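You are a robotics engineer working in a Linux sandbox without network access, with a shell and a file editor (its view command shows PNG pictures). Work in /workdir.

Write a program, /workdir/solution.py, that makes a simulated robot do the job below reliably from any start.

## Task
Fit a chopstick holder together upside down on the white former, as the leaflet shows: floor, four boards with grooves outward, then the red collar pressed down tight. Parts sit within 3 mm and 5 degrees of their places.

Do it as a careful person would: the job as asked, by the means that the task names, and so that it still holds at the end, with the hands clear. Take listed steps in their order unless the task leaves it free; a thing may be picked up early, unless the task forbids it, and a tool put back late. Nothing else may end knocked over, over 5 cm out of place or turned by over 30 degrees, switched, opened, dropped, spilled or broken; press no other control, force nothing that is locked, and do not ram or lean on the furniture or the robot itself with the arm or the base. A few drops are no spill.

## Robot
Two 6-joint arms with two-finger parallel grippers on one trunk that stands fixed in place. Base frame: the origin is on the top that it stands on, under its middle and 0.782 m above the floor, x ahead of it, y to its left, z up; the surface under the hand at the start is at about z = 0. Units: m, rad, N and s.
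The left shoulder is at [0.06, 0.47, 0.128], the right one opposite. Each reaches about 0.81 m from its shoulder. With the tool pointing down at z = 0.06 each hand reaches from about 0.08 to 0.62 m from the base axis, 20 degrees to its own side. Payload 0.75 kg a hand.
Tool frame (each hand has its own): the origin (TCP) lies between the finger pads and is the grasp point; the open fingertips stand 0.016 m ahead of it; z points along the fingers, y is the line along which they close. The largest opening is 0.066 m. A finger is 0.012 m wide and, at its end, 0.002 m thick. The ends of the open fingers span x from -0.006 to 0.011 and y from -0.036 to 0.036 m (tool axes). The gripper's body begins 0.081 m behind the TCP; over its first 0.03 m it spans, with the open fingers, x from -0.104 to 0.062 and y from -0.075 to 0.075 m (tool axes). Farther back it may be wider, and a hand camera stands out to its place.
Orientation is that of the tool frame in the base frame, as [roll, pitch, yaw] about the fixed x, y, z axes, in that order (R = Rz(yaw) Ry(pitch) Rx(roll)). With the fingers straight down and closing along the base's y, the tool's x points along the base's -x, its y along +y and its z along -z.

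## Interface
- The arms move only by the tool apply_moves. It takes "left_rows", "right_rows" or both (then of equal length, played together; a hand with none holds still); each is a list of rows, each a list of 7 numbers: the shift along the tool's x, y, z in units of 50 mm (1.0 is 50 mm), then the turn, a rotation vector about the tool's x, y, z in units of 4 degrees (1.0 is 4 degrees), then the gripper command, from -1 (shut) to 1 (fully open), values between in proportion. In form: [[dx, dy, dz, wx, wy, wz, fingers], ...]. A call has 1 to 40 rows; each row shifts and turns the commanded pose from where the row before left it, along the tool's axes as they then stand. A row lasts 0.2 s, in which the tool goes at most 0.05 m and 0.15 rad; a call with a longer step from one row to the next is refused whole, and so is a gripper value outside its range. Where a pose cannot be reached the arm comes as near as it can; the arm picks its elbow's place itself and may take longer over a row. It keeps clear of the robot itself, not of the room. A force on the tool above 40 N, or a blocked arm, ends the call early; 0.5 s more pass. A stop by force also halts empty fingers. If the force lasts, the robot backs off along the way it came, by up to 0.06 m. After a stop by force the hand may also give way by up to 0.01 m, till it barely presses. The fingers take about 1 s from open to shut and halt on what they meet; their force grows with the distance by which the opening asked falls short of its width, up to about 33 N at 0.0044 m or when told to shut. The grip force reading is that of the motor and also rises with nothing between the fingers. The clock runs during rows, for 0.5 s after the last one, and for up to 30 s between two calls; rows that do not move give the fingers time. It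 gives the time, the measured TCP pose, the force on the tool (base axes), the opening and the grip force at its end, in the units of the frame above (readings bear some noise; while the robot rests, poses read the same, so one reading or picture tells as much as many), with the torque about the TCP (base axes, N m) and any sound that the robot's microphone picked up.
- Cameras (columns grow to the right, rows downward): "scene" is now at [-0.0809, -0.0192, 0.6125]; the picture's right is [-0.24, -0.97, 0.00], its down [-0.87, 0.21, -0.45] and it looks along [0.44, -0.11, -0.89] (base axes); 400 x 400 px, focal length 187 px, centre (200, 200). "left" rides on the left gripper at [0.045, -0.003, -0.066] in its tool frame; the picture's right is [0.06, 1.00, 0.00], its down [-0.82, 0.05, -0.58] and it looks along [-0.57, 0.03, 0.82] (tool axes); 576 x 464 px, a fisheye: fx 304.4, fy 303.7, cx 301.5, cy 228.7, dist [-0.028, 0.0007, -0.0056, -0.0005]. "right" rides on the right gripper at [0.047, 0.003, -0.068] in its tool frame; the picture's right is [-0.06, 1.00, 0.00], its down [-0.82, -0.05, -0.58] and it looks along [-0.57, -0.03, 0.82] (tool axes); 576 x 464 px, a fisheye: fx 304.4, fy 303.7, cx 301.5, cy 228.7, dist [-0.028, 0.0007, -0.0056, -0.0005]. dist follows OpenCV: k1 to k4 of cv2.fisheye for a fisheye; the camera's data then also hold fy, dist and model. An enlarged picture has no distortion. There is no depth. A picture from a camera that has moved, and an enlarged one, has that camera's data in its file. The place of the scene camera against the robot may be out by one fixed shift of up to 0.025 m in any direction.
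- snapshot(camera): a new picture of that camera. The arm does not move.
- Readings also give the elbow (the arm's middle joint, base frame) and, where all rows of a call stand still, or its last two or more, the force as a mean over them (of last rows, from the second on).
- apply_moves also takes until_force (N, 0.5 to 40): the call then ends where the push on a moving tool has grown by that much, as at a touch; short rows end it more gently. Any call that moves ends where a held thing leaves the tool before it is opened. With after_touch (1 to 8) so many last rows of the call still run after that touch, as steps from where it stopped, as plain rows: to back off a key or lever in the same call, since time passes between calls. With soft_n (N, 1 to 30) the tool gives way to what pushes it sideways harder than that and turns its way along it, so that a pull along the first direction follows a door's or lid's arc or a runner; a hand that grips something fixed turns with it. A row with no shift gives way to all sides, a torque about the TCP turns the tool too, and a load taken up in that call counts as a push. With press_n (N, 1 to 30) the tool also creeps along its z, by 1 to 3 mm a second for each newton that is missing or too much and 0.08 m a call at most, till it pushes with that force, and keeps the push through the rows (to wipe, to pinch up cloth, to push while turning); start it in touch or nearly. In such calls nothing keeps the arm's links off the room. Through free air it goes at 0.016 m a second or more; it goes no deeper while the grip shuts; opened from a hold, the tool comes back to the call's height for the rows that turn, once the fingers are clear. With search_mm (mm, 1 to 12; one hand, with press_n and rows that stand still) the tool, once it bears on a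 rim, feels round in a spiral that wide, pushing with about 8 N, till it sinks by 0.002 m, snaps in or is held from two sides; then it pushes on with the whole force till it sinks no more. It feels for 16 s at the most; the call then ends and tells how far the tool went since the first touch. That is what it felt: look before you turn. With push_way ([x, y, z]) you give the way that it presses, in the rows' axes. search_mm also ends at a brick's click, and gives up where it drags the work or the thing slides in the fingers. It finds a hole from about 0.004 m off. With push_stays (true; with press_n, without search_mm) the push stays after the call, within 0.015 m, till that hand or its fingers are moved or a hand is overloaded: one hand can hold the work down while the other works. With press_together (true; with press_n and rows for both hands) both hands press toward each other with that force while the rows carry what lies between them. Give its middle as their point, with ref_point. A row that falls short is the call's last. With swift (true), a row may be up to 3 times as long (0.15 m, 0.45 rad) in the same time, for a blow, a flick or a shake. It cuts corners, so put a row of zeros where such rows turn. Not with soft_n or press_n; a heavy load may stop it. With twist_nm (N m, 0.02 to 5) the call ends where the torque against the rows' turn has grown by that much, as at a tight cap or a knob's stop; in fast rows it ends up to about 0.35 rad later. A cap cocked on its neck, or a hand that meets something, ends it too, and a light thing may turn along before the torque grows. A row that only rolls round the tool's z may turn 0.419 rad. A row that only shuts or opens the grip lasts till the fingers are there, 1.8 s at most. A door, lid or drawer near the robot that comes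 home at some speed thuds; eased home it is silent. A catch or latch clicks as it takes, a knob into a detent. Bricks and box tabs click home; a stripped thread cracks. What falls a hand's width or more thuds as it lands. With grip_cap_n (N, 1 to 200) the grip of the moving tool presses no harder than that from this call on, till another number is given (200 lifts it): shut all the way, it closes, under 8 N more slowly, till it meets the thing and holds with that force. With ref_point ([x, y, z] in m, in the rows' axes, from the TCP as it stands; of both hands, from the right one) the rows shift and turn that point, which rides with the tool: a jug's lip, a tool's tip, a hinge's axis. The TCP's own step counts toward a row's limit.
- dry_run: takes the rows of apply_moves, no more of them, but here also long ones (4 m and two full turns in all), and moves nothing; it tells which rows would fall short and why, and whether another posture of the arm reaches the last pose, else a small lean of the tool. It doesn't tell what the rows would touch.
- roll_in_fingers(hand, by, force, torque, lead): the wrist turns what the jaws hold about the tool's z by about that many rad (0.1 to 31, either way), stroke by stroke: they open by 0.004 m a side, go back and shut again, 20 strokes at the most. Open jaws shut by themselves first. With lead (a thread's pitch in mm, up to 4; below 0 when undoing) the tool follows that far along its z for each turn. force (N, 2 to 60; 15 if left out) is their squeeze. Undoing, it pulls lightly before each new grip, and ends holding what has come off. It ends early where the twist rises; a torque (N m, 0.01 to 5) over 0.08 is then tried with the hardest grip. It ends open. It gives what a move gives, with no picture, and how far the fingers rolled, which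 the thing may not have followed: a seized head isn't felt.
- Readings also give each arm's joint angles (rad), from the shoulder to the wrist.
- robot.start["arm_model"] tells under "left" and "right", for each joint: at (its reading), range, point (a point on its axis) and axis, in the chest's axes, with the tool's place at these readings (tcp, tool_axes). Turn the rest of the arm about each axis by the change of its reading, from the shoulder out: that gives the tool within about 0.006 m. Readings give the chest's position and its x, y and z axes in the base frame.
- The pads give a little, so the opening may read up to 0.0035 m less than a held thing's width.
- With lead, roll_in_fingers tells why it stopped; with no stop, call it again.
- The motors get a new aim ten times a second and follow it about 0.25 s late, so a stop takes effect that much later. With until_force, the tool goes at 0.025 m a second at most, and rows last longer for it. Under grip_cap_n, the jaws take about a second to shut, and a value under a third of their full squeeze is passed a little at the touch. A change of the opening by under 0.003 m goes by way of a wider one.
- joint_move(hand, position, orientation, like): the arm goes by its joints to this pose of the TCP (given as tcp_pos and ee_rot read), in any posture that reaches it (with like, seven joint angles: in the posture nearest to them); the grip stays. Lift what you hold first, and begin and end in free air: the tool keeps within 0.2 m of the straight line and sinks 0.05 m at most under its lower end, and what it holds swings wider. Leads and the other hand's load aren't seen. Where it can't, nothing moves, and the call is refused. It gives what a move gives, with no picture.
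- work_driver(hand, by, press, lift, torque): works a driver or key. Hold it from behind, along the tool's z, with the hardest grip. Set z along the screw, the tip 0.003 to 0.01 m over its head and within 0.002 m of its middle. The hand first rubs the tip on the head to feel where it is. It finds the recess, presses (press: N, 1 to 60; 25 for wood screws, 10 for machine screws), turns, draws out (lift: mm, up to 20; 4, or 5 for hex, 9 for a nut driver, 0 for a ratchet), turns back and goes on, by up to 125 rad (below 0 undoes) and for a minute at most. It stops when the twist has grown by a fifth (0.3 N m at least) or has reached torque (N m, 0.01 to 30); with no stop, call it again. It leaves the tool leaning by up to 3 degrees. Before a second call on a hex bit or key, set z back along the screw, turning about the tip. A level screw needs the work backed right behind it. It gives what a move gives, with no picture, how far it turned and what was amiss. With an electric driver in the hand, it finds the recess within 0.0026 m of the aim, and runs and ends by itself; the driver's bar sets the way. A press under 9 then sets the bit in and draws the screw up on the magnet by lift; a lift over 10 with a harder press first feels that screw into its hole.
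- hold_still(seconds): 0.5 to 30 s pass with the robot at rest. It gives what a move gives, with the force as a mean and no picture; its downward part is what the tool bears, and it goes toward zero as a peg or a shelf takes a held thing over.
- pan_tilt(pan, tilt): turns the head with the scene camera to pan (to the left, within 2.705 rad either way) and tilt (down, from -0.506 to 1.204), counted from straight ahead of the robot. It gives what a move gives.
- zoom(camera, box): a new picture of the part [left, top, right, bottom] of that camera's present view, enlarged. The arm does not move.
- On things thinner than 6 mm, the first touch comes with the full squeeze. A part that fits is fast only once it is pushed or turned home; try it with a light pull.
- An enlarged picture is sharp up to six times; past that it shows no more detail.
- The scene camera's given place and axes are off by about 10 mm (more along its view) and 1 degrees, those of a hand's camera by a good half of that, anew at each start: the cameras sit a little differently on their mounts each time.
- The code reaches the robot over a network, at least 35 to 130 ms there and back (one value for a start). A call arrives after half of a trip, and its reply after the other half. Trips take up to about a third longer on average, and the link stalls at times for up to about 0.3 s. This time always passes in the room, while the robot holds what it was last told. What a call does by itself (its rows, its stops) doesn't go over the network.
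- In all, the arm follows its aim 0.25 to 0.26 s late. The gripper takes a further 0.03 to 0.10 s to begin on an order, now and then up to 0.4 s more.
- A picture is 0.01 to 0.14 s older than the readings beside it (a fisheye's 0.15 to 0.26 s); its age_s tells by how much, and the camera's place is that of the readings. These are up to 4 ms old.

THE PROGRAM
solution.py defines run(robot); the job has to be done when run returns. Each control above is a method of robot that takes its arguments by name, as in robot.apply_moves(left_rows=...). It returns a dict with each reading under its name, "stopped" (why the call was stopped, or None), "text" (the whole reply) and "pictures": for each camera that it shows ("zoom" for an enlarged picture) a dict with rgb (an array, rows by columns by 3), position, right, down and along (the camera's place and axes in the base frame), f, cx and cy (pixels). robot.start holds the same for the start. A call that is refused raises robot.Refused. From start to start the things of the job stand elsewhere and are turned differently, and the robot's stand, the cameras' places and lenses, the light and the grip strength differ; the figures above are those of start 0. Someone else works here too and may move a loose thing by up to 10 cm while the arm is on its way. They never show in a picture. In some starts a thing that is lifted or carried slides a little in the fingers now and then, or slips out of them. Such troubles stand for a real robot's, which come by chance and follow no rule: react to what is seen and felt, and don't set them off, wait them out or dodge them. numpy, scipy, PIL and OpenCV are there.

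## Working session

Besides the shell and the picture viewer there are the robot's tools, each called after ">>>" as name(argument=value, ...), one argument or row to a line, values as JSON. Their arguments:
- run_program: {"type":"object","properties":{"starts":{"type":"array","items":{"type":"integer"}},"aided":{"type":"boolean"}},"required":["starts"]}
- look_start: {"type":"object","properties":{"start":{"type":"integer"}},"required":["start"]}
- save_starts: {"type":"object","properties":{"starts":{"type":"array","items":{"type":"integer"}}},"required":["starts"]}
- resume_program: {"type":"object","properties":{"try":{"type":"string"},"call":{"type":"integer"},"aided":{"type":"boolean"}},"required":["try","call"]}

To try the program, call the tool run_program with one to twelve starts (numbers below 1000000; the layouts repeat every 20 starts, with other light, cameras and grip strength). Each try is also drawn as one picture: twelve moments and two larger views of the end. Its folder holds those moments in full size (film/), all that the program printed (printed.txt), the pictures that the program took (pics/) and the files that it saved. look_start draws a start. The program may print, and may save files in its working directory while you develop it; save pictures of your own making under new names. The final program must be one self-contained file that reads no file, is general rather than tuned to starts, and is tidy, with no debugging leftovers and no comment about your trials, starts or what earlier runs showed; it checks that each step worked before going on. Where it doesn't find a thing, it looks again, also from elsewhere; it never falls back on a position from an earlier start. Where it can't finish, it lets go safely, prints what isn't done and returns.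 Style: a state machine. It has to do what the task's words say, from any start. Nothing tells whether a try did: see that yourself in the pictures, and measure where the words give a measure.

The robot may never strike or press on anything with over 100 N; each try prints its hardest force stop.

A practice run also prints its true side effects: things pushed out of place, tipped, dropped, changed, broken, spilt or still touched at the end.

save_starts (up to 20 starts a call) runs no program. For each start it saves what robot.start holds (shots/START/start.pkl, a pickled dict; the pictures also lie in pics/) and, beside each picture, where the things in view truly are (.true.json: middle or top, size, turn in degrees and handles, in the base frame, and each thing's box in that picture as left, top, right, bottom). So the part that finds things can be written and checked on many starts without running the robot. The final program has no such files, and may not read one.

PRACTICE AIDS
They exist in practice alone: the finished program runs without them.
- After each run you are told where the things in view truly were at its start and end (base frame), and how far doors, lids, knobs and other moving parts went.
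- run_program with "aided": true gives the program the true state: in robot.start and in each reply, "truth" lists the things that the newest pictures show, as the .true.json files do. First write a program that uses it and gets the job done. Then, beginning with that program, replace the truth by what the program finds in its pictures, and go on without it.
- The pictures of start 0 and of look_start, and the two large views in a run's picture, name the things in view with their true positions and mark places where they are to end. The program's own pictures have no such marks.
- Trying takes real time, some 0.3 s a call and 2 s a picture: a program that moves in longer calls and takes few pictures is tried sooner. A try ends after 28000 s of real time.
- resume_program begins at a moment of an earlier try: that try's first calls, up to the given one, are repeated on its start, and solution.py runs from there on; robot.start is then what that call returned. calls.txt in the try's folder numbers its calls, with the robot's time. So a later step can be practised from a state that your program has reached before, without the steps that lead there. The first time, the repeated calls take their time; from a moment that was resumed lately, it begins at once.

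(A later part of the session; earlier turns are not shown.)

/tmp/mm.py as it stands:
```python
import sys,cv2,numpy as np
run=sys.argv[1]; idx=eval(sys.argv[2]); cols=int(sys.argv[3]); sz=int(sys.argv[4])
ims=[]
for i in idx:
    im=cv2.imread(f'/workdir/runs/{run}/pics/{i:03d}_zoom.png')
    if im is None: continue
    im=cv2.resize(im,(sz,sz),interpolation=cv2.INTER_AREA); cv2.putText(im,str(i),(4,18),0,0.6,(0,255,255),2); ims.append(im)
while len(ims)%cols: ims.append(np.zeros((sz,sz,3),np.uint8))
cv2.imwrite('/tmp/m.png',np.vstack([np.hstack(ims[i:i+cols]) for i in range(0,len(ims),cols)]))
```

>>> run_program(
  starts=[820,821,822,823,824,825,826,827,828,829,830,831],
)

```text
start 820: the program ran to its end; ended at 1222 s after 858 calls; force stops 0; side effects: none; picture: runs/052_start820/film.png
truly, at the start (base frame, m): narrow side board middle [0.251, 0.103, 0.068], turned -87.0 degrees; narrow side board middle [0.369, -0.331, 0.068], turned -94.0 degrees; wide side board middle [0.411, 0.112, 0.068], turned -87.0 degrees; wide side board middle [0.331, 0.108, 0.068], turned -87.0 degrees; floor piece middle [0.282, 0.01, 0.028], turned -87.0 degrees; clamping collar middle [0.262, -0.324, 0.018], turned 4.0 degrees; gluing former middle [0.325, -0.15, 0.06], turned -90.0 degrees; parts board middle [0.329, 0.062, 0.014], turned -87.0 degrees; rough wooden holder middle [0.285, 0.27, 0.032], turned -160.0 degrees; rough wooden holder middle [0.37, 0.29, 0.032], turned -162.0 degrees; rough wooden holder middle [0.455, 0.315, 0.032], turned -157.0 degrees; holder leaflet middle [0.614, -0.074, 0.133], turned -87.0 degrees; rough wooden holder middle [0.58, 0.25, 0.059], turned -62.0 degrees; parts board middle [0.283, -0.361,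 0.014], turned -94.0 degrees; rough wooden holder middle [0.35, 0.44, 0.032], turned -110.0 degrees; rough wooden holder middle [0.525, -0.381, 0.059], turned -82.0 degrees
truly, at the end (base frame, m): narrow side board middle [0.325, -0.121, 0.073], turned 180.0 degrees; narrow side board middle [0.325, -0.179, 0.073], turned 0.0 degrees; wide side board middle [0.354, -0.15, 0.073], turned 90.0 degrees; wide side board middle [0.296, -0.15, 0.073], turned -90.0 degrees; floor piece middle [0.325, -0.15, 0.116], turned -90.0 degrees; clamping collar middle [0.325, -0.15, 0.071], turned 90.0 degrees; rough wooden holder middle [0.35, 0.44, 0.032], turned -110.0 degrees; grinder switch middle [0.448, -0.596, 0.068], slid to -0.0 (shut 0.0, open 0.012); rough wooden holder middle [0.285, 0.27, 0.032], turned -160.0 degrees; speed dial middle [0.339, -0.618, 0.025], turned to 90.0 degrees (shut 0.0, open 180.0); rough wooden holder middle [0.37, 0.29, 0.032], turned -162.0 degrees; angle grinder middle [0.414, -0.587, 0.034], turned -4.0 degrees; hand brush middle [0.32, 0.63, 0.039], turned -82.0 degrees; parts board middle [0.283, -0.361, 0.014], turned -94.0 degrees; rough wooden holder middle [0.455, 0.315, 0.032], turned -157.0 degrees; mounted sanding disc middle [0.535, -0.522, 0.05], turned -4.0 degrees
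truly, parts that move: grinder switch slides from 0 (shut) to 12 (open) mm: -0 at the start, -0 to -0 on the way, -0 at the end; sanding pad turns from 0 (shut) to 360 (open) degrees: -0 at the start, -0 to -0 on the way, -0 at the end; speed dial turns from 0 (shut) to 180 (open) degrees: 90 at the start, 90 to 90 on the way, 90 at the end
Trouble in HAND_OVER: the part is not where it was
Trouble in HAND_OVER: the part is not where it was
Trouble in HAND_OVER: the part is not where it was
Trouble in HAND_OVER: the part is not where it was
Trouble in HAND_OVER: the part is not where it was
Trouble in HAND_OVER: the part is not where it was
Trouble in HAND_OVER: the part is not where it was
Trouble in HAND_OVER: the part is not where it was
Trouble in HAND_OVER: the part is not where it was
Trouble in HAND_OVER: the part is not where it was
Trouble in HAND_OVER: the part is not where it was
Trouble in HAND_OVER: the part is not where it was
Trouble in PICK: the part is not where it was
The holder is fitted together.

start 821: the program ran to its end; ended at 745 s after 538 calls; force stops 0; side effects: none; picture: runs/052_start821/film.png
truly, at the start (base frame, m): narrow side board middle [0.257, 0.096, 0.068], turned -89.0 degrees; narrow side board middle [0.357, -0.314, 0.068], turned -86.0 degrees; wide side board middle [0.417, 0.098, 0.068], turned -89.0 degrees; wide side board middle [0.337, 0.097, 0.068], turned -89.0 degrees; floor piece middle [0.284, 0.001, 0.028], turned -89.0 degrees; clamping collar middle [0.26, -0.42, 0.018], turned -93.0 degrees; gluing former middle [0.325, -0.15, 0.06], turned -90.0 degrees; rough wooden holder middle [0.285, 0.27, 0.032], turned -160.0 degrees; parts board middle [0.333, 0.052, 0.014], turned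 -89.0 degrees; rough wooden holder middle [0.37, 0.29, 0.032], turned -162.0 degrees; rough wooden holder middle [0.455, 0.315, 0.032], turned -157.0 degrees; holder leaflet middle [0.594, -0.076, 0.133], turned -86.0 degrees; rough wooden holder middle [0.58, 0.25, 0.059], turned -62.0 degrees; parts board middle [0.276, -0.355, 0.014], turned -86.0 degrees; rough wooden holder middle [0.35, 0.44, 0.032], turned -110.0 degrees; rough wooden holder middle [0.525, -0.381, 0.059], turned -82.0 degrees
truly, at the end (base frame, m): narrow side board middle [0.325, -0.121, 0.073], turned 180.0 degrees; narrow side board middle [0.325, -0.179, 0.073], turned 0.0 degrees; wide side board middle [0.354, -0.15, 0.073], turned 90.0 degrees; wide side board middle [0.296, -0.15, 0.073], turned -90.0 degrees; floor piece middle [0.325, -0.15, 0.116], turned -90.0 degrees; clamping collar middle [0.325, -0.15, 0.071], turned -90.0 degrees; rough wooden holder middle [0.35, 0.44, 0.032], turned -110.0 degrees; grinder switch middle [0.448, -0.596, 0.068], slid to -0.0 (shut 0.0, open 0.012); rough wooden holder middle [0.285, 0.27, 0.032], turned -160.0 degrees; speed dial middle [0.339, -0.618, 0.025], turned to 90.0 degrees (shut 0.0, open 180.0); rough wooden holder middle [0.37, 0.29, 0.032], turned -162.0 degrees; angle grinder middle [0.414, -0.587, 0.034], turned -4.0 degrees; hand brush middle [0.32, 0.63, 0.039], turned -82.0 degrees; parts board middle [0.276, -0.355, 0.014], turned -86.0 degrees; rough wooden holder middle [0.455, 0.315, 0.032], turned -157.0 degrees; mounted sanding disc middle [0.535, -0.522, 0.05], turned -4.0 degrees
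truly, parts that move: grinder switch slides from 0 (shut) to 12 (open) mm: -0 at the start, -0 to -0 on the way, -0 at the end; sanding pad turns from 0 (shut) to 360 (open) degrees: -0 at the start, -0 to -0 on the way, -0 at the end; speed dial turns from 0 (shut) to 180 (open) degrees: 90 at the start, 90 to 90 on the way, 90 at the end
Trouble in PICK: stopped in row 7 (right hand): the held thing left the tool; the commanded pose is now the measured one
The holder is fitted together.

start 822: the program ran to its end; ended at 649 s after 443 calls; force stops 0; side effects: none; picture: runs/052_start822/film.png
truly, at the start (base frame, m): narrow side board middle [0.23, 0.092, 0.068], turned -84.0 degrees; narrow side board middle [0.385, -0.34, 0.068], turned -92.0 degrees; wide side board middle [0.389, 0.108, 0.068], turned -84.0 degrees; wide side board middle [0.31, 0.1, 0.068], turned -84.0 degrees; floor piece middle [0.265, 0.0, 0.028], turned -84.0 degrees; clamping collar middle [0.238, -0.398, 0.018], turned 82.0 degrees; gluing former middle [0.325, -0.15, 0.06], turned -90.0 degrees; rough wooden holder middle [0.285, 0.27, 0.032], turned -160.0 degrees; rough wooden holder middle [0.37, 0.29, 0.032], turned -162.0 degrees; parts board middle [0.31, 0.055, 0.014], turned -84.0 degrees; rough wooden holder middle [0.455, 0.315, 0.032], turned -157.0 degrees; holder leaflet middle [0.601, -0.072, 0.133], turned -83.0 degrees; rough wooden holder middle [0.58, 0.25, 0.059], turned -62.0 degrees; rough wooden holder middle [0.35, 0.44, 0.032], turned -110.0 degrees; parts board middle [0.3, -0.372, 0.014], turned -92.0 degrees; rough wooden holder middle [0.525, -0.381, 0.059], turned -82.0 degrees
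truly, at the end (base frame, m): narrow side board middle [0.325, -0.121, 0.073], turned 180.0 degrees; narrow side board middle [0.325, -0.179, 0.073], turned 0.0 degrees; wide side board middle [0.354, -0.15, 0.073], turned 90.0 degrees; wide side board middle [0.296, -0.15, 0.073], turned -90.0 degrees; floor piece middle [0.325, -0.15, 0.116], turned -90.0 degrees; clamping collar middle [0.325, -0.15, 0.07], turned 90.0 degrees; rough wooden holder middle [0.35, 0.44, 0.032], turned -110.0 degrees; grinder switch middle [0.448, -0.596, 0.068], slid to -0.0 (shut 0.0, open 0.012); rough wooden holder middle [0.285, 0.27, 0.032], turned -160.0 degrees; speed dial middle [0.339, -0.618, 0.025], turned to 90.0 degrees (shut 0.0, open 180.0); rough wooden holder middle [0.37, 0.29, 0.032], turned -162.0 degrees; angle grinder middle [0.414, -0.587, 0.034], turned -4.0 degrees; parts board middle [0.3, -0.372, 0.014], turned -92.0 degrees; hand brush middle [0.32, 0.63, 0.039], turned -82.0 degrees; rough wooden holder middle [0.455, 0.315, 0.032], turned -157.0 degrees; mounted sanding disc middle [0.535, -0.522, 0.05], turned -4.0 degrees
truly, parts that move: grinder switch slides from 0 (shut) to 12 (open) mm: -0 at the start, -0 to -0 on the way, -0 at the end; sanding pad turns from 0 (shut) to 360 (open) degrees: -0 at the start, -0 to -0 on the way, -0 at the end; speed dial turns from 0 (shut) to 180 (open) degrees: 90 at the start, 90 to 90 on the way, 90 at the end
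Trouble in PICK: the part is not where it was
The holder is fitted together.

start 823: the program ran to its end; ended at 732 s after 479 calls; force stops 0; side effects: none; picture: runs/052_start823/film.png
truly, at the start (base frame, m): narrow side board middle [0.213, 0.185, 0.068], turned -86.0 degrees; narrow side board middle [0.379, -0.232, 0.068], turned -83.0 degrees; wide side board middle [0.372, 0.197, 0.068], turned -86.0 degrees; wide side board middle [0.293, 0.191, 0.068], turned -86.0 degrees; floor piece middle [0.245, 0.092, 0.028], turned -86.0 degrees; clamping collar middle [0.253, -0.363, 0.018], turned 172.0 degrees; grinder switch middle [0.448, -0.496, 0.068], slid to -0.0 (shut 0.0, open 0.012); angle grinder middle [0.414, -0.487, 0.034], turned -4.0 degrees; speed dial middle [0.339, -0.518, 0.025], turned to 90.0 degrees (shut 0.0, open 180.0); sanding pad middle [0.535, -0.432, 0.049], turned to -0.0 degrees (shut 0.0, open 360.0); mounted sanding disc middle [0.535, -0.422, 0.05], turned -4.0 degrees; rough wooden holder middle [0.525, -0.281, 0.059], turned -82.0 degrees; rough wooden holder middle [0.285, 0.37, 0.032], turned -160.0 degrees; parts board middle [0.299, -0.277, 0.014], turned -83.0 degrees; rough wooden holder middle [0.37, 0.39, 0.032], turned -162.0 degrees; worn sanding disc middle [0.557, -0.612, -0.021], turned -90.0 degrees
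truly, at the end (base frame, m): narrow side board middle [0.325, -0.021, 0.073], turned 180.0 degrees; narrow side board middle [0.325, -0.079, 0.073], turned 0.0 degrees; wide side board middle [0.354, -0.05, 0.073], turned 90.0 degrees; wide side board middle [0.296, -0.05, 0.073], turned -90.0 degrees; floor piece middle [0.325, -0.05, 0.116], turned -90.0 degrees; clamping collar middle [0.325, -0.05, 0.07], turned -90.0 degrees; rough wooden holder middle [0.285, 0.37, 0.032], turned -160.0 degrees; speed dial middle [0.339, -0.518, 0.025], turned to 90.0 degrees (shut 0.0, open 180.0); grinder switch middle [0.448, -0.496, 0.068], slid to -0.0 (shut 0.0, open 0.012); rough wooden holder middle [0.37, 0.39, 0.032], turned -162.0 degrees; angle grinder middle [0.414, -0.487, 0.034], turned -4.0 degrees; rough wooden holder middle [0.35, 0.54, 0.032], turned -110.0 degrees; rough wooden holder middle [0.455, 0.415, 0.032], turned -157.0 degrees; sanding pad middle [0.535, -0.432, 0.049], turned to -0.0 degrees (shut 0.0, open 360.0); mounted sanding disc middle [0.535, -0.422, 0.05], turned -4.0 degrees; parts board middle [0.299, -0.277, 0.014], turned -83.0 degrees
truly, parts that move: grinder switch slides from 0 (shut) to 12 (open) mm: -0 at the start, -0 to -0 on the way, -0 at the end; speed dial turns from 0 (shut) to 180 (open) degrees: 90 at the start, 90 to 90 on the way, 90 at the end; sanding pad turns from 0 (shut) to 360 (open) degrees: -0 at the start, -0 to -0 on the way, -0 at the end
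The holder is fitted together.

start 824: the program ran to its end; ended at 883 s after 551 calls; force stops 0; side effects: none; picture: runs/052_start824/film.png
truly, at the start (base frame, m): narrow side board middle [0.255, 0.092, 0.068], turned -85.0 degrees; narrow side board middle [0.429, -0.315, 0.068], turned -90.0 degrees; wide side board middle [0.414, 0.107, 0.068], turned -85.0 degrees; wide side board middle [0.335, 0.099, 0.068], turned -85.0 degrees; floor piece middle [0.289, 0.0, 0.028], turned -85.0 degrees; clamping collar middle [0.221, -0.328, 0.018], turned 0.0 degrees; gluing former middle [0.325, -0.15, 0.06], turned -90.0 degrees; rough wooden holder middle [0.285, 0.27, 0.032], turned -160.0 degrees; rough wooden holder middle [0.37, 0.29, 0.032], turned -162.0 degrees; parts board middle [0.334, 0.054, 0.014], turned -85.0 degrees; rough wooden holder middle [0.455, 0.315, 0.032], turned -157.0 degrees; holder leaflet middle [0.621, -0.084, 0.133], turned -87.0 degrees; rough wooden holder middle [0.58, 0.25, 0.059], turned -62.0 degrees; parts board middle [0.345, -0.35, 0.014], turned -90.0 degrees; rough wooden holder middle [0.35, 0.44, 0.032], turned -110.0 degrees; rough wooden holder middle [0.525, -0.381, 0.059], turned -82.0 degrees
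truly, at the end (base frame, m): narrow side board middle [0.325, -0.121, 0.073], turned 180.0 degrees; narrow side board middle [0.325, -0.179, 0.073], turned 0.0 degrees; wide side board middle [0.354, -0.15, 0.073], turned 90.0 degrees; wide side board middle [0.296, -0.15, 0.073], turned -90.0 degrees; floor piece middle [0.325, -0.15, 0.116], turned -90.0 degrees; clamping collar middle [0.325, -0.15, 0.071], turned 90.0 degrees; rough wooden holder middle [0.35, 0.44, 0.032], turned -110.0 degrees; grinder switch middle [0.448, -0.596, 0.068], slid to -0.0 (shut 0.0, open 0.012); rough wooden holder middle [0.285, 0.27, 0.032], turned -160.0 degrees; speed dial middle [0.339, -0.618, 0.025], turned to 90.0 degrees (shut 0.0, open 180.0); rough wooden holder middle [0.37, 0.29, 0.032], turned -162.0 degrees; angle grinder middle [0.414, -0.587, 0.034], turned -4.0 degrees; hand brush middle [0.32, 0.63, 0.039], turned -82.0 degrees; parts board middle [0.345, -0.35, 0.014], turned -90.0 degrees; rough wooden holder middle [0.455, 0.315, 0.032], turned -157.0 degrees; mounted sanding disc middle [0.535, -0.522, 0.05], turned -4.0 degrees
truly, parts that move: grinder switch slides from 0 (shut) to 12 (open) mm: -0 at the start, -0 to -0 on the way, -0 at the end; sanding pad turns from 0 (shut) to 360 (open) degrees: -0 at the start, -0 to -0 on the way, -0 at the end; speed dial turns from 0 (shut) to 180 (open) degrees: 90 at the start, 90 to 90 on the way, 90 at the end
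Trouble in PLACE_COLLAR: the collar caught on a board
The holder is fitted together.

start 825: the program ran to its end; ended at 621 s after 415 calls; force stops 0; side effects: none; picture: runs/052_start825/film.png
truly, at the start (base frame, m): narrow side board middle [0.185, 0.161, 0.068], turned -87.0 degrees; narrow side board middle [0.347, -0.281, 0.068], turned -93.0 degrees; wide side board middle [0.345, 0.168, 0.068], turned -87.0 degrees; wide side board middle [0.265, 0.164, 0.068], turned -87.0 degrees; floor piece middle [0.214, 0.067, 0.028], turned -87.0 degrees; clamping collar middle [0.233, -0.375, 0.018], turned 58.0 degrees; gluing former middle [0.275, -0.1, 0.06], turned -90.0 degrees; rough wooden holder middle [0.32, 0.34, 0.032], turned -162.0 degrees; holder leaflet middle [0.512, -0.011, 0.133], turned -88.0 degrees; rough wooden holder middle [0.405, 0.365, 0.032], turned -157.0 degrees; parts board middle [0.262, 0.119, 0.014], turned -87.0 degrees; rough wooden holder middle [0.235, 0.32, 0.032], turned -160.0 degrees; rough wooden holder middle [0.53, 0.3, 0.059], turned -62.0 degrees; rough wooden holder middle [0.3, 0.49, 0.032], turned -110.0 degrees; parts board middle [0.261, -0.312, 0.014], turned -93.0 degrees; wood chip middle [0.546, 0.429, 0.003], turned -12.0 degrees
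truly, at the end (base frame, m): narrow side board middle [0.275, -0.071, 0.073], turned 180.0 degrees; narrow side board middle [0.275, -0.129, 0.073], turned 0.0 degrees; wide side board middle [0.304, -0.1, 0.073], turned 90.0 degrees; wide side board middle [0.246, -0.1, 0.073], turned -90.0 degrees; floor piece middle [0.275, -0.1, 0.116], turned -90.0 degrees; clamping collar middle [0.275, -0.1, 0.071], turned -90.0 degrees; grinder switch middle [0.398, -0.546, 0.068], slid to -0.0 (shut 0.0, open 0.012); rough wooden holder middle [0.32, 0.34, 0.032], turned -162.0 degrees; rough wooden holder middle [0.235, 0.32, 0.032], turned -160.0 degrees; rough wooden holder middle [0.3, 0.49, 0.032], turned -110.0 degrees; angle grinder middle [0.364, -0.537, 0.034], turned -4.0 degrees; speed dial middle [0.289, -0.568, 0.025], turned to 90.0 degrees (shut 0.0, open 180.0); rough wooden holder middle [0.405, 0.365, 0.032], turned -157.0 degrees; sanding pad middle [0.485, -0.483, 0.049], turned to -0.0 degrees (shut 0.0, open 360.0); mounted sanding disc middle [0.485, -0.472, 0.05], turned -4.0 degrees; rough wooden holder middle [0.475, -0.331, 0.059], turned -82.0 degrees
truly, parts that move: grinder switch slides from 0 (shut) to 12 (open) mm: -0 at the start, -0 to -0 on the way, -0 at the end; sanding pad turns from 0 (shut) to 360 (open) degrees: -0 at the start, -0 to -0 on the way, -0 at the end; speed dial turns from 0 (shut) to 180 (open) degrees: 90 at the start, 90 to 90 on the way, 90 at the end
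The holder is fitted together.

start 826: the program ran to its end; ended at 665 s after 439 calls; force stops 0; side effects: none; picture: runs/052_start826/film.png
truly, at the start (base frame, m): narrow side board middle [0.224, 0.21, 0.068], turned -93.0 degrees; narrow side board middle [0.398, -0.247, 0.068], turned -93.0 degrees; wide side board middle [0.384, 0.203, 0.068], turned -93.0 degrees; wide side board middle [0.304, 0.207, 0.068], turned -93.0 degrees; floor piece middle [0.246, 0.114, 0.028], turned -93.0 degrees; clamping collar middle [0.215, -0.359, 0.017], turned 171.0 degrees; gluing former middle [0.325, -0.05, 0.06], turned -90.0 degrees; rough wooden holder middle [0.37, 0.39, 0.032], turned -162.0 degrees; rough wooden holder middle [0.285, 0.37, 0.032], turned -160.0 degrees; rough wooden holder middle [0.455, 0.415, 0.032], turned -157.0 degrees; parts board middle [0.298, 0.162, 0.014], turned -93.0 degrees; rough wooden holder middle [0.58, 0.35, 0.059], turned -62.0 degrees; holder leaflet middle [0.549, 0.073, 0.133], turned -92.0 degrees; rough wooden holder middle [0.35, 0.54, 0.032], turned -110.0 degrees; parts board middle [0.312, -0.279, 0.014], turned -93.0 degrees; wood chip middle [0.525, 0.55, 0.003], turned 134.0 degrees
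truly, at the end (base frame, m): narrow side board middle [0.325, -0.021, 0.073], turned 180.0 degrees; narrow side board middle [0.325, -0.079, 0.073], turned 0.0 degrees; wide side board middle [0.354, -0.05, 0.073], turned 90.0 degrees; wide side board middle [0.296, -0.05, 0.073], turned -90.0 degrees; floor piece middle [0.325, -0.05, 0.116], turned -90.0 degrees; clamping collar middle [0.325, -0.05, 0.07], turned 90.0 degrees; rough wooden holder middle [0.285, 0.37, 0.032], turned -160.0 degrees; speed dial middle [0.339, -0.518, 0.025], turned to 90.0 degrees (shut 0.0, open 180.0); grinder switch middle [0.448, -0.496, 0.068], slid to -0.0 (shut 0.0, open 0.012); rough wooden holder middle [0.37, 0.39, 0.032], turned -162.0 degrees; angle grinder middle [0.414, -0.487, 0.034], turned -4.0 degrees; rough wooden holder middle [0.35, 0.54, 0.032], turned -110.0 degrees; rough wooden holder middle [0.455, 0.415, 0.032], turned -157.0 degrees; sanding pad middle [0.535, -0.433, 0.049], turned to -0.0 degrees (shut 0.0, open 360.0); mounted sanding disc middle [0.535, -0.422, 0.05], turned -4.0 degrees; parts board middle [0.312, -0.279, 0.014], turned -93.0 degrees
truly, parts that move: grinder switch slides from 0 (shut) to 12 (open) mm: -0 at the start, -0 to -0 on the way, -0 at the end; sanding pad turns from 0 (shut) to 360 (open) degrees: -0 at the start, -0 to -0 on the way, -0 at the end; speed dial turns from 0 (shut) to 180 (open) degrees: 90 at the start, 90 to 90 on the way, 90 at the end
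The holder is fitted together.

start 827: the program ran to its end; ended at 652 s after 437 calls; force stops 0; side effects: none; picture: runs/052_start827/film.png
truly, at the start (base frame, m): narrow side board middle [0.239, 0.216, 0.068], turned -95.0 degrees; narrow side board middle [0.381, -0.238, 0.068], turned -79.0 degrees; wide side board middle [0.399, 0.201, 0.068], turned -95.0 degrees; wide side board middle [0.319, 0.209, 0.068], turned -95.0 degrees; floor piece middle [0.256, 0.119, 0.028], turned -95.0 degrees; clamping collar middle [0.234, -0.321, 0.018], turned -141.0 degrees; gluing former middle [0.325, -0.05, 0.06], turned -90.0 degrees; rough wooden holder middle [0.37, 0.39, 0.032], turned -162.0 degrees; rough wooden holder middle [0.285, 0.37, 0.032], turned -160.0 degrees; parts board middle [0.31, 0.164, 0.014], turned -95.0 degrees; rough wooden holder middle [0.455, 0.415, 0.032], turned -157.0 degrees; rough wooden holder middle [0.35, 0.54, 0.032], turned -110.0 degrees; holder leaflet middle [0.604, 0.003, 0.133], turned -92.0 degrees; rough wooden holder middle [0.58, 0.35, 0.059], turned -62.0 degrees; parts board middle [0.305, -0.289, 0.014], turned -79.0 degrees; rough wooden holder middle [0.525, -0.281, 0.059], turned -82.0 degrees
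truly, at the end (base frame, m): narrow side board middle [0.325, -0.021, 0.073], turned 180.0 degrees; narrow side board middle [0.325, -0.079, 0.073], turned 0.0 degrees; wide side board middle [0.354, -0.05, 0.073], turned 90.0 degrees; wide side board middle [0.296, -0.05, 0.073], turned -90.0 degrees; floor piece middle [0.325, -0.05, 0.116], turned -90.0 degrees; clamping collar middle [0.325, -0.05, 0.071], turned -90.0 degrees; rough wooden holder middle [0.285, 0.37, 0.032], turned -160.0 degrees; grinder switch middle [0.448, -0.496, 0.068], slid to -0.0 (shut 0.0, open 0.012); speed dial middle [0.339, -0.518, 0.025], turned to 90.0 degrees (shut 0.0, open 180.0); rough wooden holder middle [0.37, 0.39, 0.032], turned -162.0 degrees; angle grinder middle [0.414, -0.487, 0.034], turned -4.0 degrees; rough wooden holder middle [0.35, 0.54, 0.032], turned -110.0 degrees; rough wooden holder middle [0.455, 0.415, 0.032], turned -157.0 degrees; sanding pad middle [0.535, -0.433, 0.049], turned to -0.0 degrees (shut 0.0, open 360.0); mounted sanding disc middle [0.535, -0.422, 0.05], turned -4.0 degrees; parts board middle [0.305, -0.289, 0.014], turned -79.0 degrees
truly, parts that move: grinder switch slides from 0 (shut) to 12 (open) mm: -0 at the start, -0 to -0 on the way, -0 at the end; sanding pad turns from 0 (shut) to 360 (open) degrees: -0 at the start, -0 to -0 on the way, -0 at the end; speed dial turns from 0 (shut) to 180 (open) degrees: 90 at the start, 90 to 90 on the way, 90 at the end
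The holder is fitted together.

start 828: the program ran to its end; ended at 958 s after 512 calls; force stops 0; side effects: none; picture: runs/052_start828/film.png
truly, at the start (base frame, m): narrow side board middle [0.18, 0.173, 0.068], turned -91.0 degrees; narrow side board middle [0.38, -0.293, 0.068], turned -93.0 degrees; wide side board middle [0.34, 0.171, 0.068], turned -91.0 degrees; wide side board middle [0.26, 0.172, 0.068], turned -91.0 degrees; floor piece middle [0.204, 0.078, 0.028], turned -91.0 degrees; clamping collar middle [0.172, -0.305, 0.018], turned 143.0 degrees; gluing former middle [0.275, -0.1, 0.06], turned -90.0 degrees; holder leaflet middle [0.546, -0.041, 0.133], turned -93.0 degrees; rough wooden holder middle [0.32, 0.34, 0.032], turned -162.0 degrees; rough wooden holder middle [0.235, 0.32, 0.032], turned -160.0 degrees; rough wooden holder middle [0.405, 0.365, 0.032], turned -157.0 degrees; parts board middle [0.255, 0.127, 0.014], turned -91.0 degrees; rough wooden holder middle [0.53, 0.3, 0.059], turned -62.0 degrees; rough wooden holder middle [0.3, 0.49, 0.032], turned -110.0 degrees; rough wooden holder middle [0.475, -0.331, 0.059], turned -82.0 degrees; parts board middle [0.294, -0.324, 0.014], turned -93.0 degrees
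truly, at the end (base frame, m): narrow side board middle [0.18, 0.173, 0.068], turned -91.0 degrees; narrow side board middle [0.38, -0.293, 0.068], turned -93.0 degrees; wide side board middle [0.34, 0.171, 0.068], turned -91.0 degrees; wide side board middle [0.26, 0.172, 0.068], turned -91.0 degrees; floor piece middle [0.276, -0.093, 0.12], turned 1.0 degrees; clamping collar middle [0.172, -0.305, 0.018], turned 143.0 degrees; grinder switch middle [0.398, -0.546, 0.068], slid to -0.0 (shut 0.0, open 0.012); rough wooden holder middle [0.32, 0.34, 0.032], turned -162.0 degrees; angle grinder middle [0.364, -0.537, 0.034], turned -4.0 degrees; speed dial middle [0.289, -0.568, 0.025], turned to 90.0 degrees (shut 0.0, open 180.0); rough wooden holder middle [0.235, 0.32, 0.032], turned -160.0 degrees; rough wooden holder middle [0.3, 0.49, 0.032], turned -110.0 degrees; rough wooden holder middle [0.405, 0.365, 0.032], turned -157.0 degrees; sanding pad middle [0.485, -0.483, 0.049], turned to -0.0 degrees (shut 0.0, open 360.0); mounted sanding disc middle [0.485, -0.472, 0.05], turned -4.0 degrees; parts board middle [0.294, -0.324, 0.014], turned -93.0 degrees
truly, parts that move: grinder switch slides from 0 (shut) to 12 (open) mm: -0 at the start, -0 to -0 on the way, -0 at the end; sanding pad turns from 0 (shut) to 360 (open) degrees: -0 at the start, -0 to -0 on the way, -0 at the end; speed dial turns from 0 (shut) to 180 (open) degrees: 90 at the start, 90 to 90 on the way, 90 at the end
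Trouble in SURVEY: the floor is not to be seen
Trouble in PUSH_FREE: the floor could not be gripped and was pushed aside
Trouble in SURVEY: the floor is not to be seen
Trouble in SURVEY: the floor is not to be seen
Trouble in SURVEY: the floor is not to be seen
Not in place: floor, right narrow board, left narrow board, near wide board, far wide board, collar.

start 829: the program ran to its end; ended at 599 s after 398 calls; force stops 0; side effects: none; picture: runs/052_start829/film.png
truly, at the start (base frame, m): narrow side board middle [0.26, 0.198, 0.068], turned -89.0 degrees; narrow side board middle [0.432, -0.221, 0.068], turned -89.0 degrees; wide side board middle [0.42, 0.199, 0.068], turned -89.0 degrees; wide side board middle [0.34, 0.199, 0.068], turned -89.0 degrees; floor piece middle [0.287, 0.103, 0.028], turned -89.0 degrees; clamping collar middle [0.218, -0.218, 0.017], turned 11.0 degrees; gluing former middle [0.325, -0.05, 0.06], turned -90.0 degrees; rough wooden holder middle [0.37, 0.39, 0.032], turned -162.0 degrees; rough wooden holder middle [0.285, 0.37, 0.032], turned -160.0 degrees; rough wooden holder middle [0.455, 0.415, 0.032], turned -157.0 degrees; parts board middle [0.336, 0.154, 0.014], turned -89.0 degrees; rough wooden holder middle [0.58, 0.35, 0.059], turned -62.0 degrees; rough wooden holder middle [0.35, 0.54, 0.032], turned -110.0 degrees; parts board middle [0.348, -0.257, 0.014], turned -89.0 degrees; holder leaflet middle [0.617, -0.012, 0.133], turned -89.0 degrees; wood chip middle [0.525, 0.55, 0.003], turned 134.0 degrees
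truly, at the end (base frame, m): narrow side board middle [0.325, -0.021, 0.073], turned 180.0 degrees; narrow side board middle [0.325, -0.079, 0.073], turned 0.0 degrees; wide side board middle [0.354, -0.05, 0.073], turned 90.0 degrees; wide side board middle [0.296, -0.05, 0.073], turned -90.0 degrees; floor piece middle [0.325, -0.05, 0.116], turned -90.0 degrees; clamping collar middle [0.325, -0.05, 0.071], turned 90.0 degrees; rough wooden holder middle [0.285, 0.37, 0.032], turned -160.0 degrees; grinder switch middle [0.448, -0.496, 0.068], slid to -0.0 (shut 0.0, open 0.012); speed dial middle [0.339, -0.518, 0.025], turned to 90.0 degrees (shut 0.0, open 180.0); rough wooden holder middle [0.37, 0.39, 0.032], turned -162.0 degrees; angle grinder middle [0.414, -0.487, 0.034], turned -4.0 degrees; rough wooden holder middle [0.35, 0.54, 0.032], turned -110.0 degrees; rough wooden holder middle [0.455, 0.415, 0.032], turned -157.0 degrees; sanding pad middle [0.535, -0.433, 0.049], turned to -0.0 degrees (shut 0.0, open 360.0); mounted sanding disc middle [0.535, -0.422, 0.05], turned -4.0 degrees; parts board middle [0.348, -0.257, 0.014], turned -89.0 degrees
truly, parts that move: grinder switch slides from 0 (shut) to 12 (open) mm: -0 at the start, -0 to -0 on the way, -0 at the end; sanding pad turns from 0 (shut) to 360 (open) degrees: -0 at the start, -0 to -0 on the way, -0 at the end; speed dial turns from 0 (shut) to 180 (open) degrees: 90 at the start, 90 to 90 on the way, 90 at the end
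The holder is fitted together.

start 830: the program ran to its end; ended at 720 s after 519 calls; force stops 0; side effects: none; picture: runs/052_start830/film.png
truly, at the start (base frame, m): narrow side board middle [0.241, 0.103, 0.068], turned -88.0 degrees; narrow side board middle [0.426, -0.333, 0.068], turned -94.0 degrees; wide side board middle [0.401, 0.109, 0.068], turned -88.0 degrees; wide side board middle [0.321, 0.106, 0.068], turned -88.0 degrees; floor piece middle [0.27, 0.009, 0.028], turned -88.0 degrees; clamping collar middle [0.285, -0.34, 0.018], turned 82.0 degrees; gluing former middle [0.325, -0.15, 0.06], turned -90.0 degrees; parts board middle [0.318, 0.061, 0.014], turned -88.0 degrees; rough wooden holder middle [0.285, 0.27, 0.032], turned -160.0 degrees; rough wooden holder middle [0.37, 0.29, 0.032], turned -162.0 degrees; holder leaflet middle [0.599, -0.035, 0.133], turned -93.0 degrees; rough wooden holder middle [0.455, 0.315, 0.032], turned -157.0 degrees; rough wooden holder middle [0.58, 0.25, 0.059], turned -62.0 degrees; parts board middle [0.339, -0.361, 0.014], turned -94.0 degrees; rough wooden holder middle [0.35, 0.44, 0.032], turned -110.0 degrees; rough wooden holder middle [0.525, -0.381, 0.059], turned -82.0 degrees
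truly, at the end (base frame, m): narrow side board middle [0.325, -0.121, 0.073], turned 180.0 degrees; narrow side board middle [0.325, -0.179, 0.073], turned 0.0 degrees; wide side board middle [0.354, -0.15, 0.073], turned 90.0 degrees; wide side board middle [0.296, -0.15, 0.073], turned -90.0 degrees; floor piece middle [0.325, -0.15, 0.116], turned -90.0 degrees; clamping collar middle [0.325, -0.15, 0.071], turned 90.0 degrees; rough wooden holder middle [0.35, 0.44, 0.032], turned -110.0 degrees; grinder switch middle [0.448, -0.596, 0.068], slid to -0.0 (shut 0.0, open 0.012); rough wooden holder middle [0.285, 0.27, 0.032], turned -160.0 degrees; speed dial middle [0.339, -0.618, 0.025], turned to 90.0 degrees (shut 0.0, open 180.0); rough wooden holder middle [0.37, 0.29, 0.032], turned -162.0 degrees; angle grinder middle [0.414, -0.587, 0.034], turned -4.0 degrees; hand brush middle [0.32, 0.63, 0.039], turned -82.0 degrees; parts board middle [0.338, -0.362, 0.014], turned -94.0 degrees; rough wooden holder middle [0.455, 0.315, 0.032], turned -157.0 degrees; mounted sanding disc middle [0.535, -0.522, 0.05], turned -4.0 degrees
truly, parts that move: grinder switch slides from 0 (shut) to 12 (open) mm: -0 at the start, -0 to -0 on the way, -0 at the end; sanding pad turns from 0 (shut) to 360 (open) degrees: -0 at the start, -0 to -0 on the way, -0 at the end; speed dial turns from 0 (shut) to 180 (open) degrees: 90 at the start, 90 to 90 on the way, 90 at the end
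Trouble in PICK: the part is not where it was
The holder is fitted together.

start 831: the program ran to its end; ended at 648 s after 429 calls; force stops 0; side effects: none; picture: runs/052_start831/film.png
truly, at the start (base frame, m): narrow side board middle [0.265, 0.116, 0.068], turned -88.0 degrees; narrow side board middle [0.4, -0.321, 0.068], turned -86.0 degrees; wide side board middle [0.425, 0.123, 0.068], turned -88.0 degrees; wide side board middle [0.345, 0.119, 0.068], turned -88.0 degrees; floor piece middle [0.295, 0.022, 0.028], turned -88.0 degrees; clamping collar middle [0.315, -0.34, 0.018], turned 95.0 degrees; gluing former middle [0.325, -0.15, 0.06], turned -90.0 degrees; rough wooden holder middle [0.285, 0.27, 0.032], turned -160.0 degrees; rough wooden holder middle [0.37, 0.29, 0.032], turned -162.0 degrees; parts board middle [0.342, 0.074, 0.014], turned -88.0 degrees; holder leaflet middle [0.601, -0.11, 0.133], turned -90.0 degrees; rough wooden holder middle [0.455, 0.315, 0.032], turned -157.0 degrees; parts board middle [0.319, -0.362, 0.014], turned -86.0 degrees; rough wooden holder middle [0.58, 0.25, 0.059], turned -62.0 degrees; rough wooden holder middle [0.35, 0.44, 0.032], turned -110.0 degrees; rough wooden holder middle [0.525, -0.381, 0.059], turned -82.0 degrees
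truly, at the end (base frame, m): narrow side board middle [0.325, -0.121, 0.073], turned -180.0 degrees; narrow side board middle [0.325, -0.179, 0.073], turned 0.0 degrees; wide side board middle [0.354, -0.15, 0.073], turned 90.0 degrees; wide side board middle [0.296, -0.15, 0.073], turned -90.0 degrees; floor piece middle [0.325, -0.15, 0.116], turned -90.0 degrees; clamping collar middle [0.325, -0.15, 0.071], turned 90.0 degrees; rough wooden holder middle [0.35, 0.44, 0.032], turned -110.0 degrees; grinder switch middle [0.448, -0.596, 0.068], slid to -0.0 (shut 0.0, open 0.012); rough wooden holder middle [0.285, 0.27, 0.032], turned -160.0 degrees; speed dial middle [0.339, -0.618, 0.025], turned to 90.0 degrees (shut 0.0, open 180.0); rough wooden holder middle [0.37, 0.29, 0.032], turned -162.0 degrees; angle grinder middle [0.414, -0.587, 0.034], turned -4.0 degrees; hand brush middle [0.32, 0.63, 0.039], turned -82.0 degrees; parts board middle [0.319, -0.362, 0.014], turned -86.0 degrees; rough wooden holder middle [0.455, 0.315, 0.032], turned -157.0 degrees; mounted sanding disc middle [0.535, -0.522, 0.05], turned -4.0 degrees
truly, parts that move: grinder switch slides from 0 (shut) to 12 (open) mm: -0 at the start, -0 to -0 on the way, -0 at the end; sanding pad turns from 0 (shut) to 360 (open) degrees: -0 at the start, -0 to -0 on the way, -0 at the end; speed dial turns from 0 (shut) to 180 (open) degrees: 90 at the start, 90 to 90 on the way, 90 at the end
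Trouble in PICK: the part is not where it was
The holder is fitted together.
```

```bash
cd /workdir; cp solution.py /tmp/solution_052.py; cp -r src /tmp/src_052; ls runs/052_start828/pics/*.png | sed 's/.*\///; s/_zoom.png//' | tr '\n' ' ' | cut -c1-900; echo; idx=$(ls runs/052_start828/pics/*_zoom.png | sed 's/.*\///; s/_zoom.png//; s/^0*//' | awk '$1>76' | head -25 | tr '\n' ','); python3 /tmp/mm.py 052_start828 "[$idx]" 5 300
```

```text
000_left.png 000_right.png 000_scene.png 006 007 010 014 018 023 026 031 038 041 045 050 055 056 057 058 059 060 061 062 063 064 065 067 068 069 070 074 079 085 089 094 097 099 105 109 113 116 117 118 119 120 122 123 124 125 126 127 128 129 130 131 135 139 142 146 152 156 162 165 171 177 180 186 189 193 196 201 202 206 209 212 215 216 217 218 219 220 221 222 223 224 225 226 228 229 250 251 255 258 261 264 265 266 267 268 269 270 271 272 273 274 275 276 277 278 282 285 291 294 297 301 306 312 317 323 326 331 335 338 341 344 347 352 353 357 360 363 366 367 368 369 370 371 372 373 374 375 376 377 378 382 385 388 394 397 402 408 411 415 421 426 431 434 440 443 446 449 452 455 461 462 465 468 471 474 475 476 477 478 479 480 481 482 483 484 485 486 490 493 496 501 505 510 515 518 523 528 533 538 542 547 550 553 556 559 562 
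```

View /tmp/m.png

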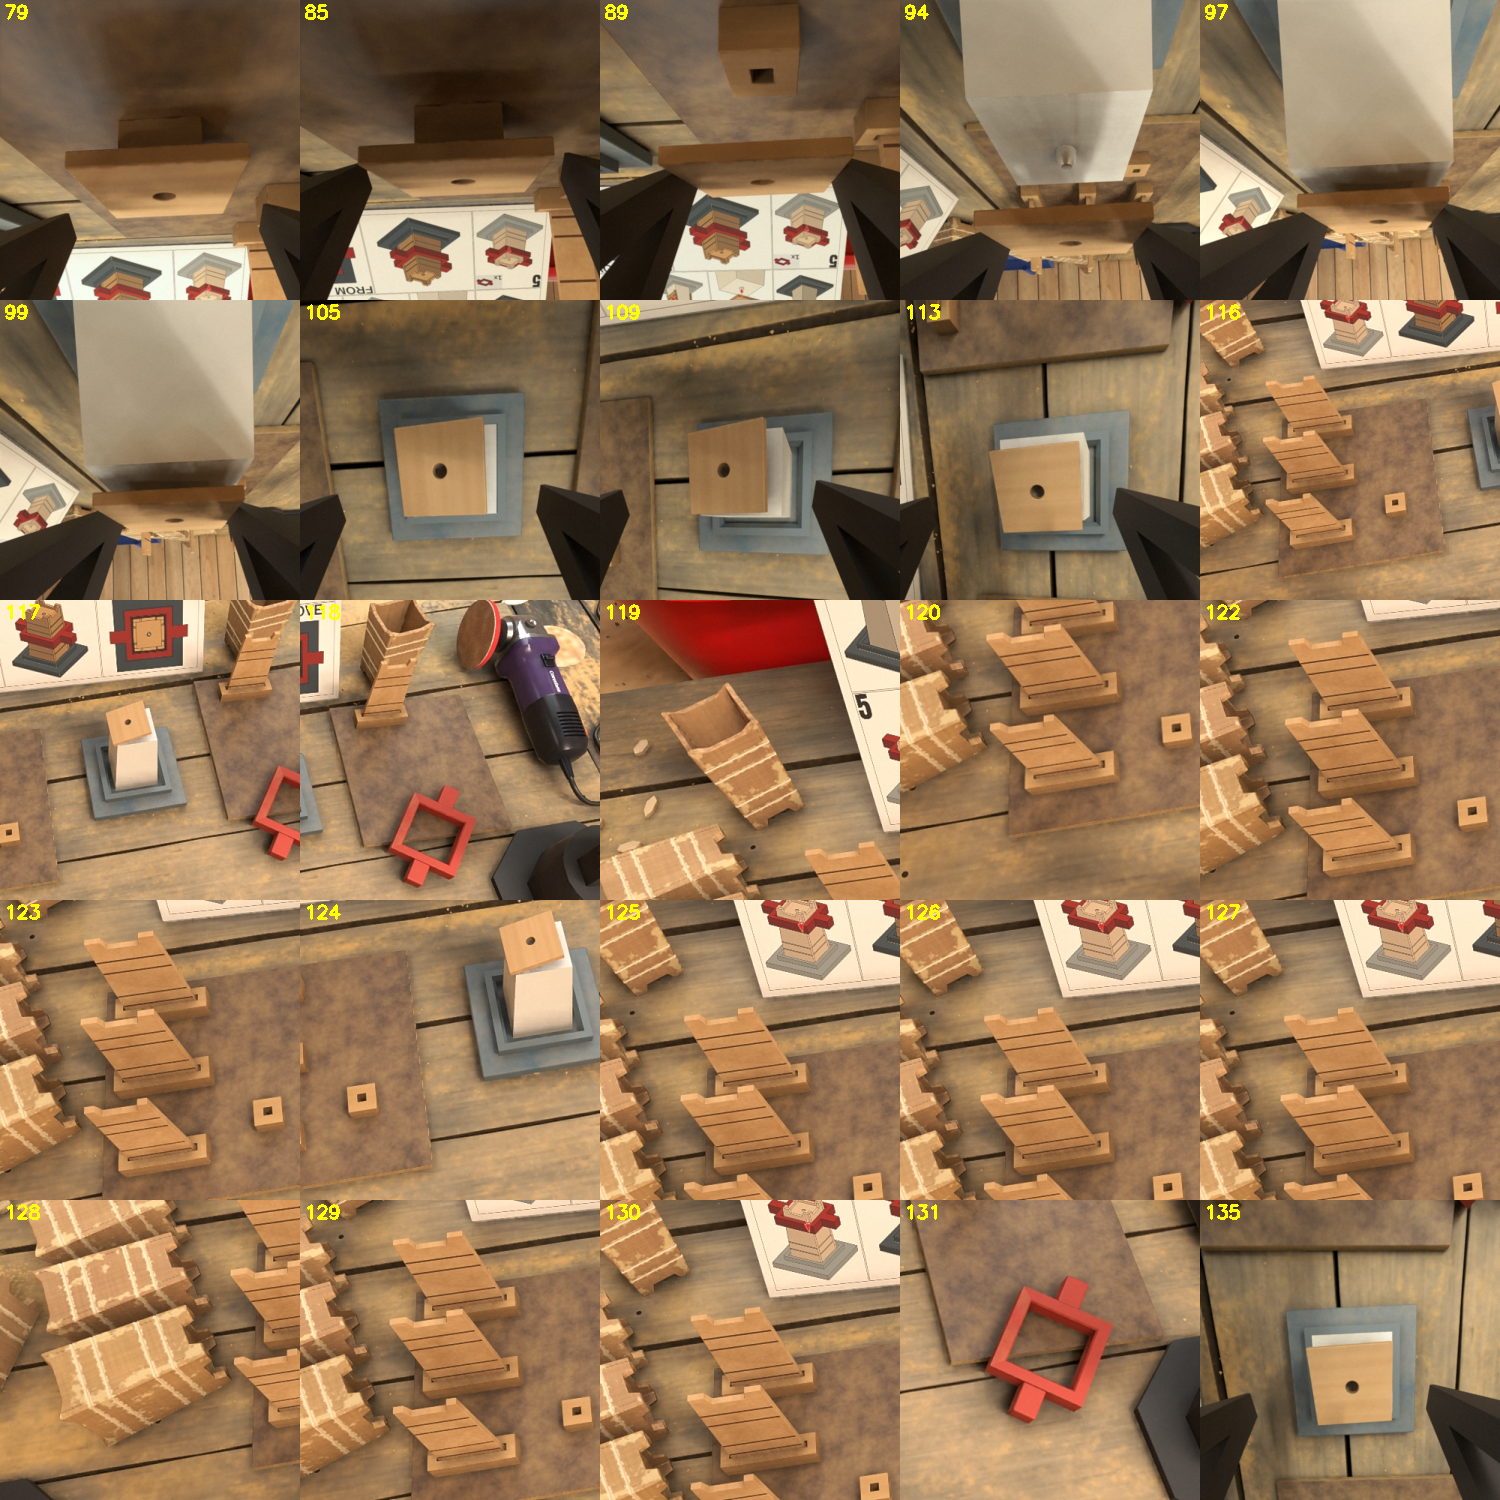

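```bash
cd /workdir && sed -n 1,160p src/70_job.py
```

```text
# ---------------------------------------------------------------- the job

PARKED = {"left": shift(0.27, 0.40, 0.27) @ DOWN, "right": shift(0.30, -0.50, 0.27) @ DOWN}
BENCH_SPOTS = [(0.29, y, 0.03) for y in (0.13, -0.13, -0.37)]  # the head's pictures of these cover the bench
SEARCH_SPOTS = [np.array([x, y]) for y in (-0.07, -0.25, -0.42, 0.1, 0.26) for x in (0.42, 0.24)]
CALIBRATION_VIEWS = {  # distance from the former; yaw, lean and side lean of the tool in degrees
    "right": [(0.13, 0, 0, 0), (0.11, 90, 10, 0), (0.11, 180, 0, 0), (0.13, 0, 30, 0), (0.13, 0, 0, 35),
              (0.11, -90, 0, 0)],
    "left": [(0.20, -70, 45, 0), (0.23, -90, 55, 0), (0.22, 0, 10, -50), (0.25, 135, -62, 0)]}
HAND_OVER_STAGES = [shift(x, y, z) @ turn("z", yaw * DEG) @ turn("y", lean * DEG)
                    for z, lean in ((0.055, 0), (0.1, 0), (0.15, 0), (0.13, -30))
                    for yaw in (140, 165, 115, 90) for x, y in ((0.21, 0), (0.21, -0.04), (0.25, 0))]
VIEWING_WAYS = [UP] + [(turn("z", k * 60 * DEG) @ turn("y", 28 * DEG))[:3, 2] for k in range(6)]
REVIEW_EYES = [(0, 0, 0.268), (-0.02, -0.03, 0.26), (-0.025, 0.012, 0.26)]
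MOST_TROUBLES = 20
MOST_STATES = 200
PRESS_FORCES = (9, 12, 16, 22, 28)  # the most, in N, for each press on the collar
LIGHT_PRESS = 2  # for a collar that has slid all the way down by itself


class State(Enum):
    CALIBRATE = auto()
    SURVEY = auto()
    PICK = auto()
    PUSH_FREE = auto()
    HAND_OVER = auto()
    PLACE_FLOOR = auto()
    PLACE_BOARD = auto()
    PLACE_COLLAR = auto()
    REVIEW = auto()
    LEAN_BOARD = auto()
    GAUGE_COLLAR = auto()
    PRESS_COLLAR = auto()
    RECOVER = auto()
    FINISH = auto()


class Job:
    """Each state is the method of its name, which returns the next state or raises Trouble."""

    def __init__(self, robot):
        self.rig = Rig(robot)
        self.left, self.right = self.arms = [self.rig.arms[hand] for hand in HANDS]
        self.faults = (Trouble, robot.Refused)
        self.steps = leaflet_steps()
        self.floor, *self.boards, self.collar = self.steps
        self.former = self.former_seen = None
        self.calibrated = set()
        self.loose, self.stands = [], []
        self.failed, self.doubted, self.pushed = [], [], []
        self.first_views = self.last_views = None
        self.dropped, self.lost_at = False, SEARCH_SPOTS[0]
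        self.retries = 0

    def run(self):
        state, troubles = State.CALIBRATE, 0
        for _ in range(MOST_STATES):
            if state is State.FINISH or troubles > MOST_TROUBLES:
                break
            try:
                state = getattr(self, state.name.lower())()
            except self.faults as trouble:
                print(f"Trouble in {state.name}: {trouble}")
                state, troubles = State.RECOVER, troubles + getattr(trouble, "weight", 1)
        self.finish()

    # ------------------------------------------------------------ what is known

    @property
    def step(self):
        """The first place on the former that is still empty."""
        return next((step for step in self.steps if step.seen is None), None)

    def other(self, arm):
        return self.left if arm is self.right else self.right

    def found(self, kind):
        return [part for part in self.loose if part.kind is kind]

    def assembly(self, former=None, but=None):
        """The former and the parts on it, as (shape, pose)."""
        former = self.former if former is None else former
        return [(FORMER, former)] + [(step.kind.shape, former @ step.seen) for step in self.steps
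                                     if step.seen is not None and step is not but]

    def obstacles(self, but=None):
        loose = [(part.kind.shape, part.pose) for part in self.loose if part is not but]
        return self.assembly() + self.stands + loose

    # ------------------------------------------------------------ looking

    def park(self, *arms):
        for arm in arms:
            if arm.off(PARKED[arm.name], HAND.points) > 0.03:
                arm.travel(PARKED[arm.name])

    def hand_view(self, arm, points, margin=0.1):
        return self.rig.mask_fingers(self.rig.look(arm.name, points, margin))

    def view_from(self, arm, eye, points):
        """A picture of the points from this place, between the open fingers; None if out of reach."""
        way = (eye - points.mean(0)) / norm(eye - points.mean(0))
        camera = shift(*eye) @ turn("y", np.arctan2(way[0], way[2])) @ turn("x", -np.arcsin(way[1]))
        tool = turn("y", 20 * DEG) @ DOWN @ shift(*-self.rig.calibration.mount(arm.name)[:3, 3])
        yaw = 0 if self.former is None else yaw_of(self.former)
        goals = [camera @ turn("z", yaw + k * np.pi / 2) @ tool for k in range(4)]
        goals = [goal for goal in goals if arm.reaches(goal) and apart(arm.raised(goal), goal) < 5 * MM
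                 and HAND.gap(goal, self.rig.body) > 55 * MM]
        if not goals:
            return None
        self.park(self.other(arm))
        arm.fingers = WIDEST
        arm.travel(min(goals, key=lambda goal: abs(arm.joints_for(goal) - arm.joints)[5]))
        return self.hand_view(arm, points, 0.03)

    def close_view(self, spot, way):
        """A picture of a place on the bench from this direction, by the nearer hand that can take it."""
        eye = spot + way * (0.265 - spot[2]) / way[2]
        views = (self.view_from(arm, eye, spot + square(115, 0)) for arm in self.arms[::1 if spot[1] > 0 else -1])
        return next(filter(None, views), None)

    def views_from_above(self):
        """The hands' pictures of the whole bench, one by one, beginning where a part was last seen."""
        spots = sorted(SEARCH_SPOTS + [self.lost_at], key=lambda spot: norm(spot - self.lost_at))
        return filter(None, (self.close_view(np.r_[spot, 0.02], UP) for spot in spots))

    def find_former(self):
        """Look for the former with the head, then with the hands."""
        self.park(*self.arms)
        by_head = (self.rig.look("scene", BENCH_SPOTS[k], 0.31) for k in (1, 2, 0))
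        for view in chain(by_head, self.views_from_above()):
            for T in view.scan(FORMER, np.eye(4), np.arange(-45, 45, 10) * DEG):
                parts = self.assembly(T)[1:]
                fit = view.find(FORMER, T, spread(6, [1, 1, 6]), parts)
                if fit.support > 0.75:
                    close = self.rig.look("scene", apply(fit.pose, FORMER.points), 0.04)
                    finer = close.find(FORMER, fit.pose, spread(4 if view.camera == "scene" else 15, 1.5), parts)
                    fit = finer if finer.support > 0.65 else fit
                    if self.former is None or apart(fit.pose, self.former) > 4 * MM:
                        self.former = shift(*fit.pose[:2, 3]) @ turn("z", yaw_of(fit.pose))
                    return fit
        raise Trouble("the former is not to be seen")

    @staticmethod
    def is_framed_in_red(fit):
        """Whether a floor has the collar's red all round it, as the one drawn on the leaflet has."""
        def redness(half):
            corners = square(half, 4)
            outline = np.concatenate([np.linspace(a, b, 3, endpoint=False) for a, b in ring(corners)])
            red, green, _ = fit.view.colours(apply(fit.pose, outline)).T + 10
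            return red / green

        return np.median(np.max([redness(half) for half in (28, 33, 38)], axis=0)) > 1.4 * np.median(redness(15))

    def looks_like(self, kind, fit):
        """Whether the colours inside the outline suit this kind of part."""
        if kind is COLLAR_KIND:
            red, green, _ = np.median(fit.view.colours(apply(fit.pose, square(39, 18))), axis=0)
```

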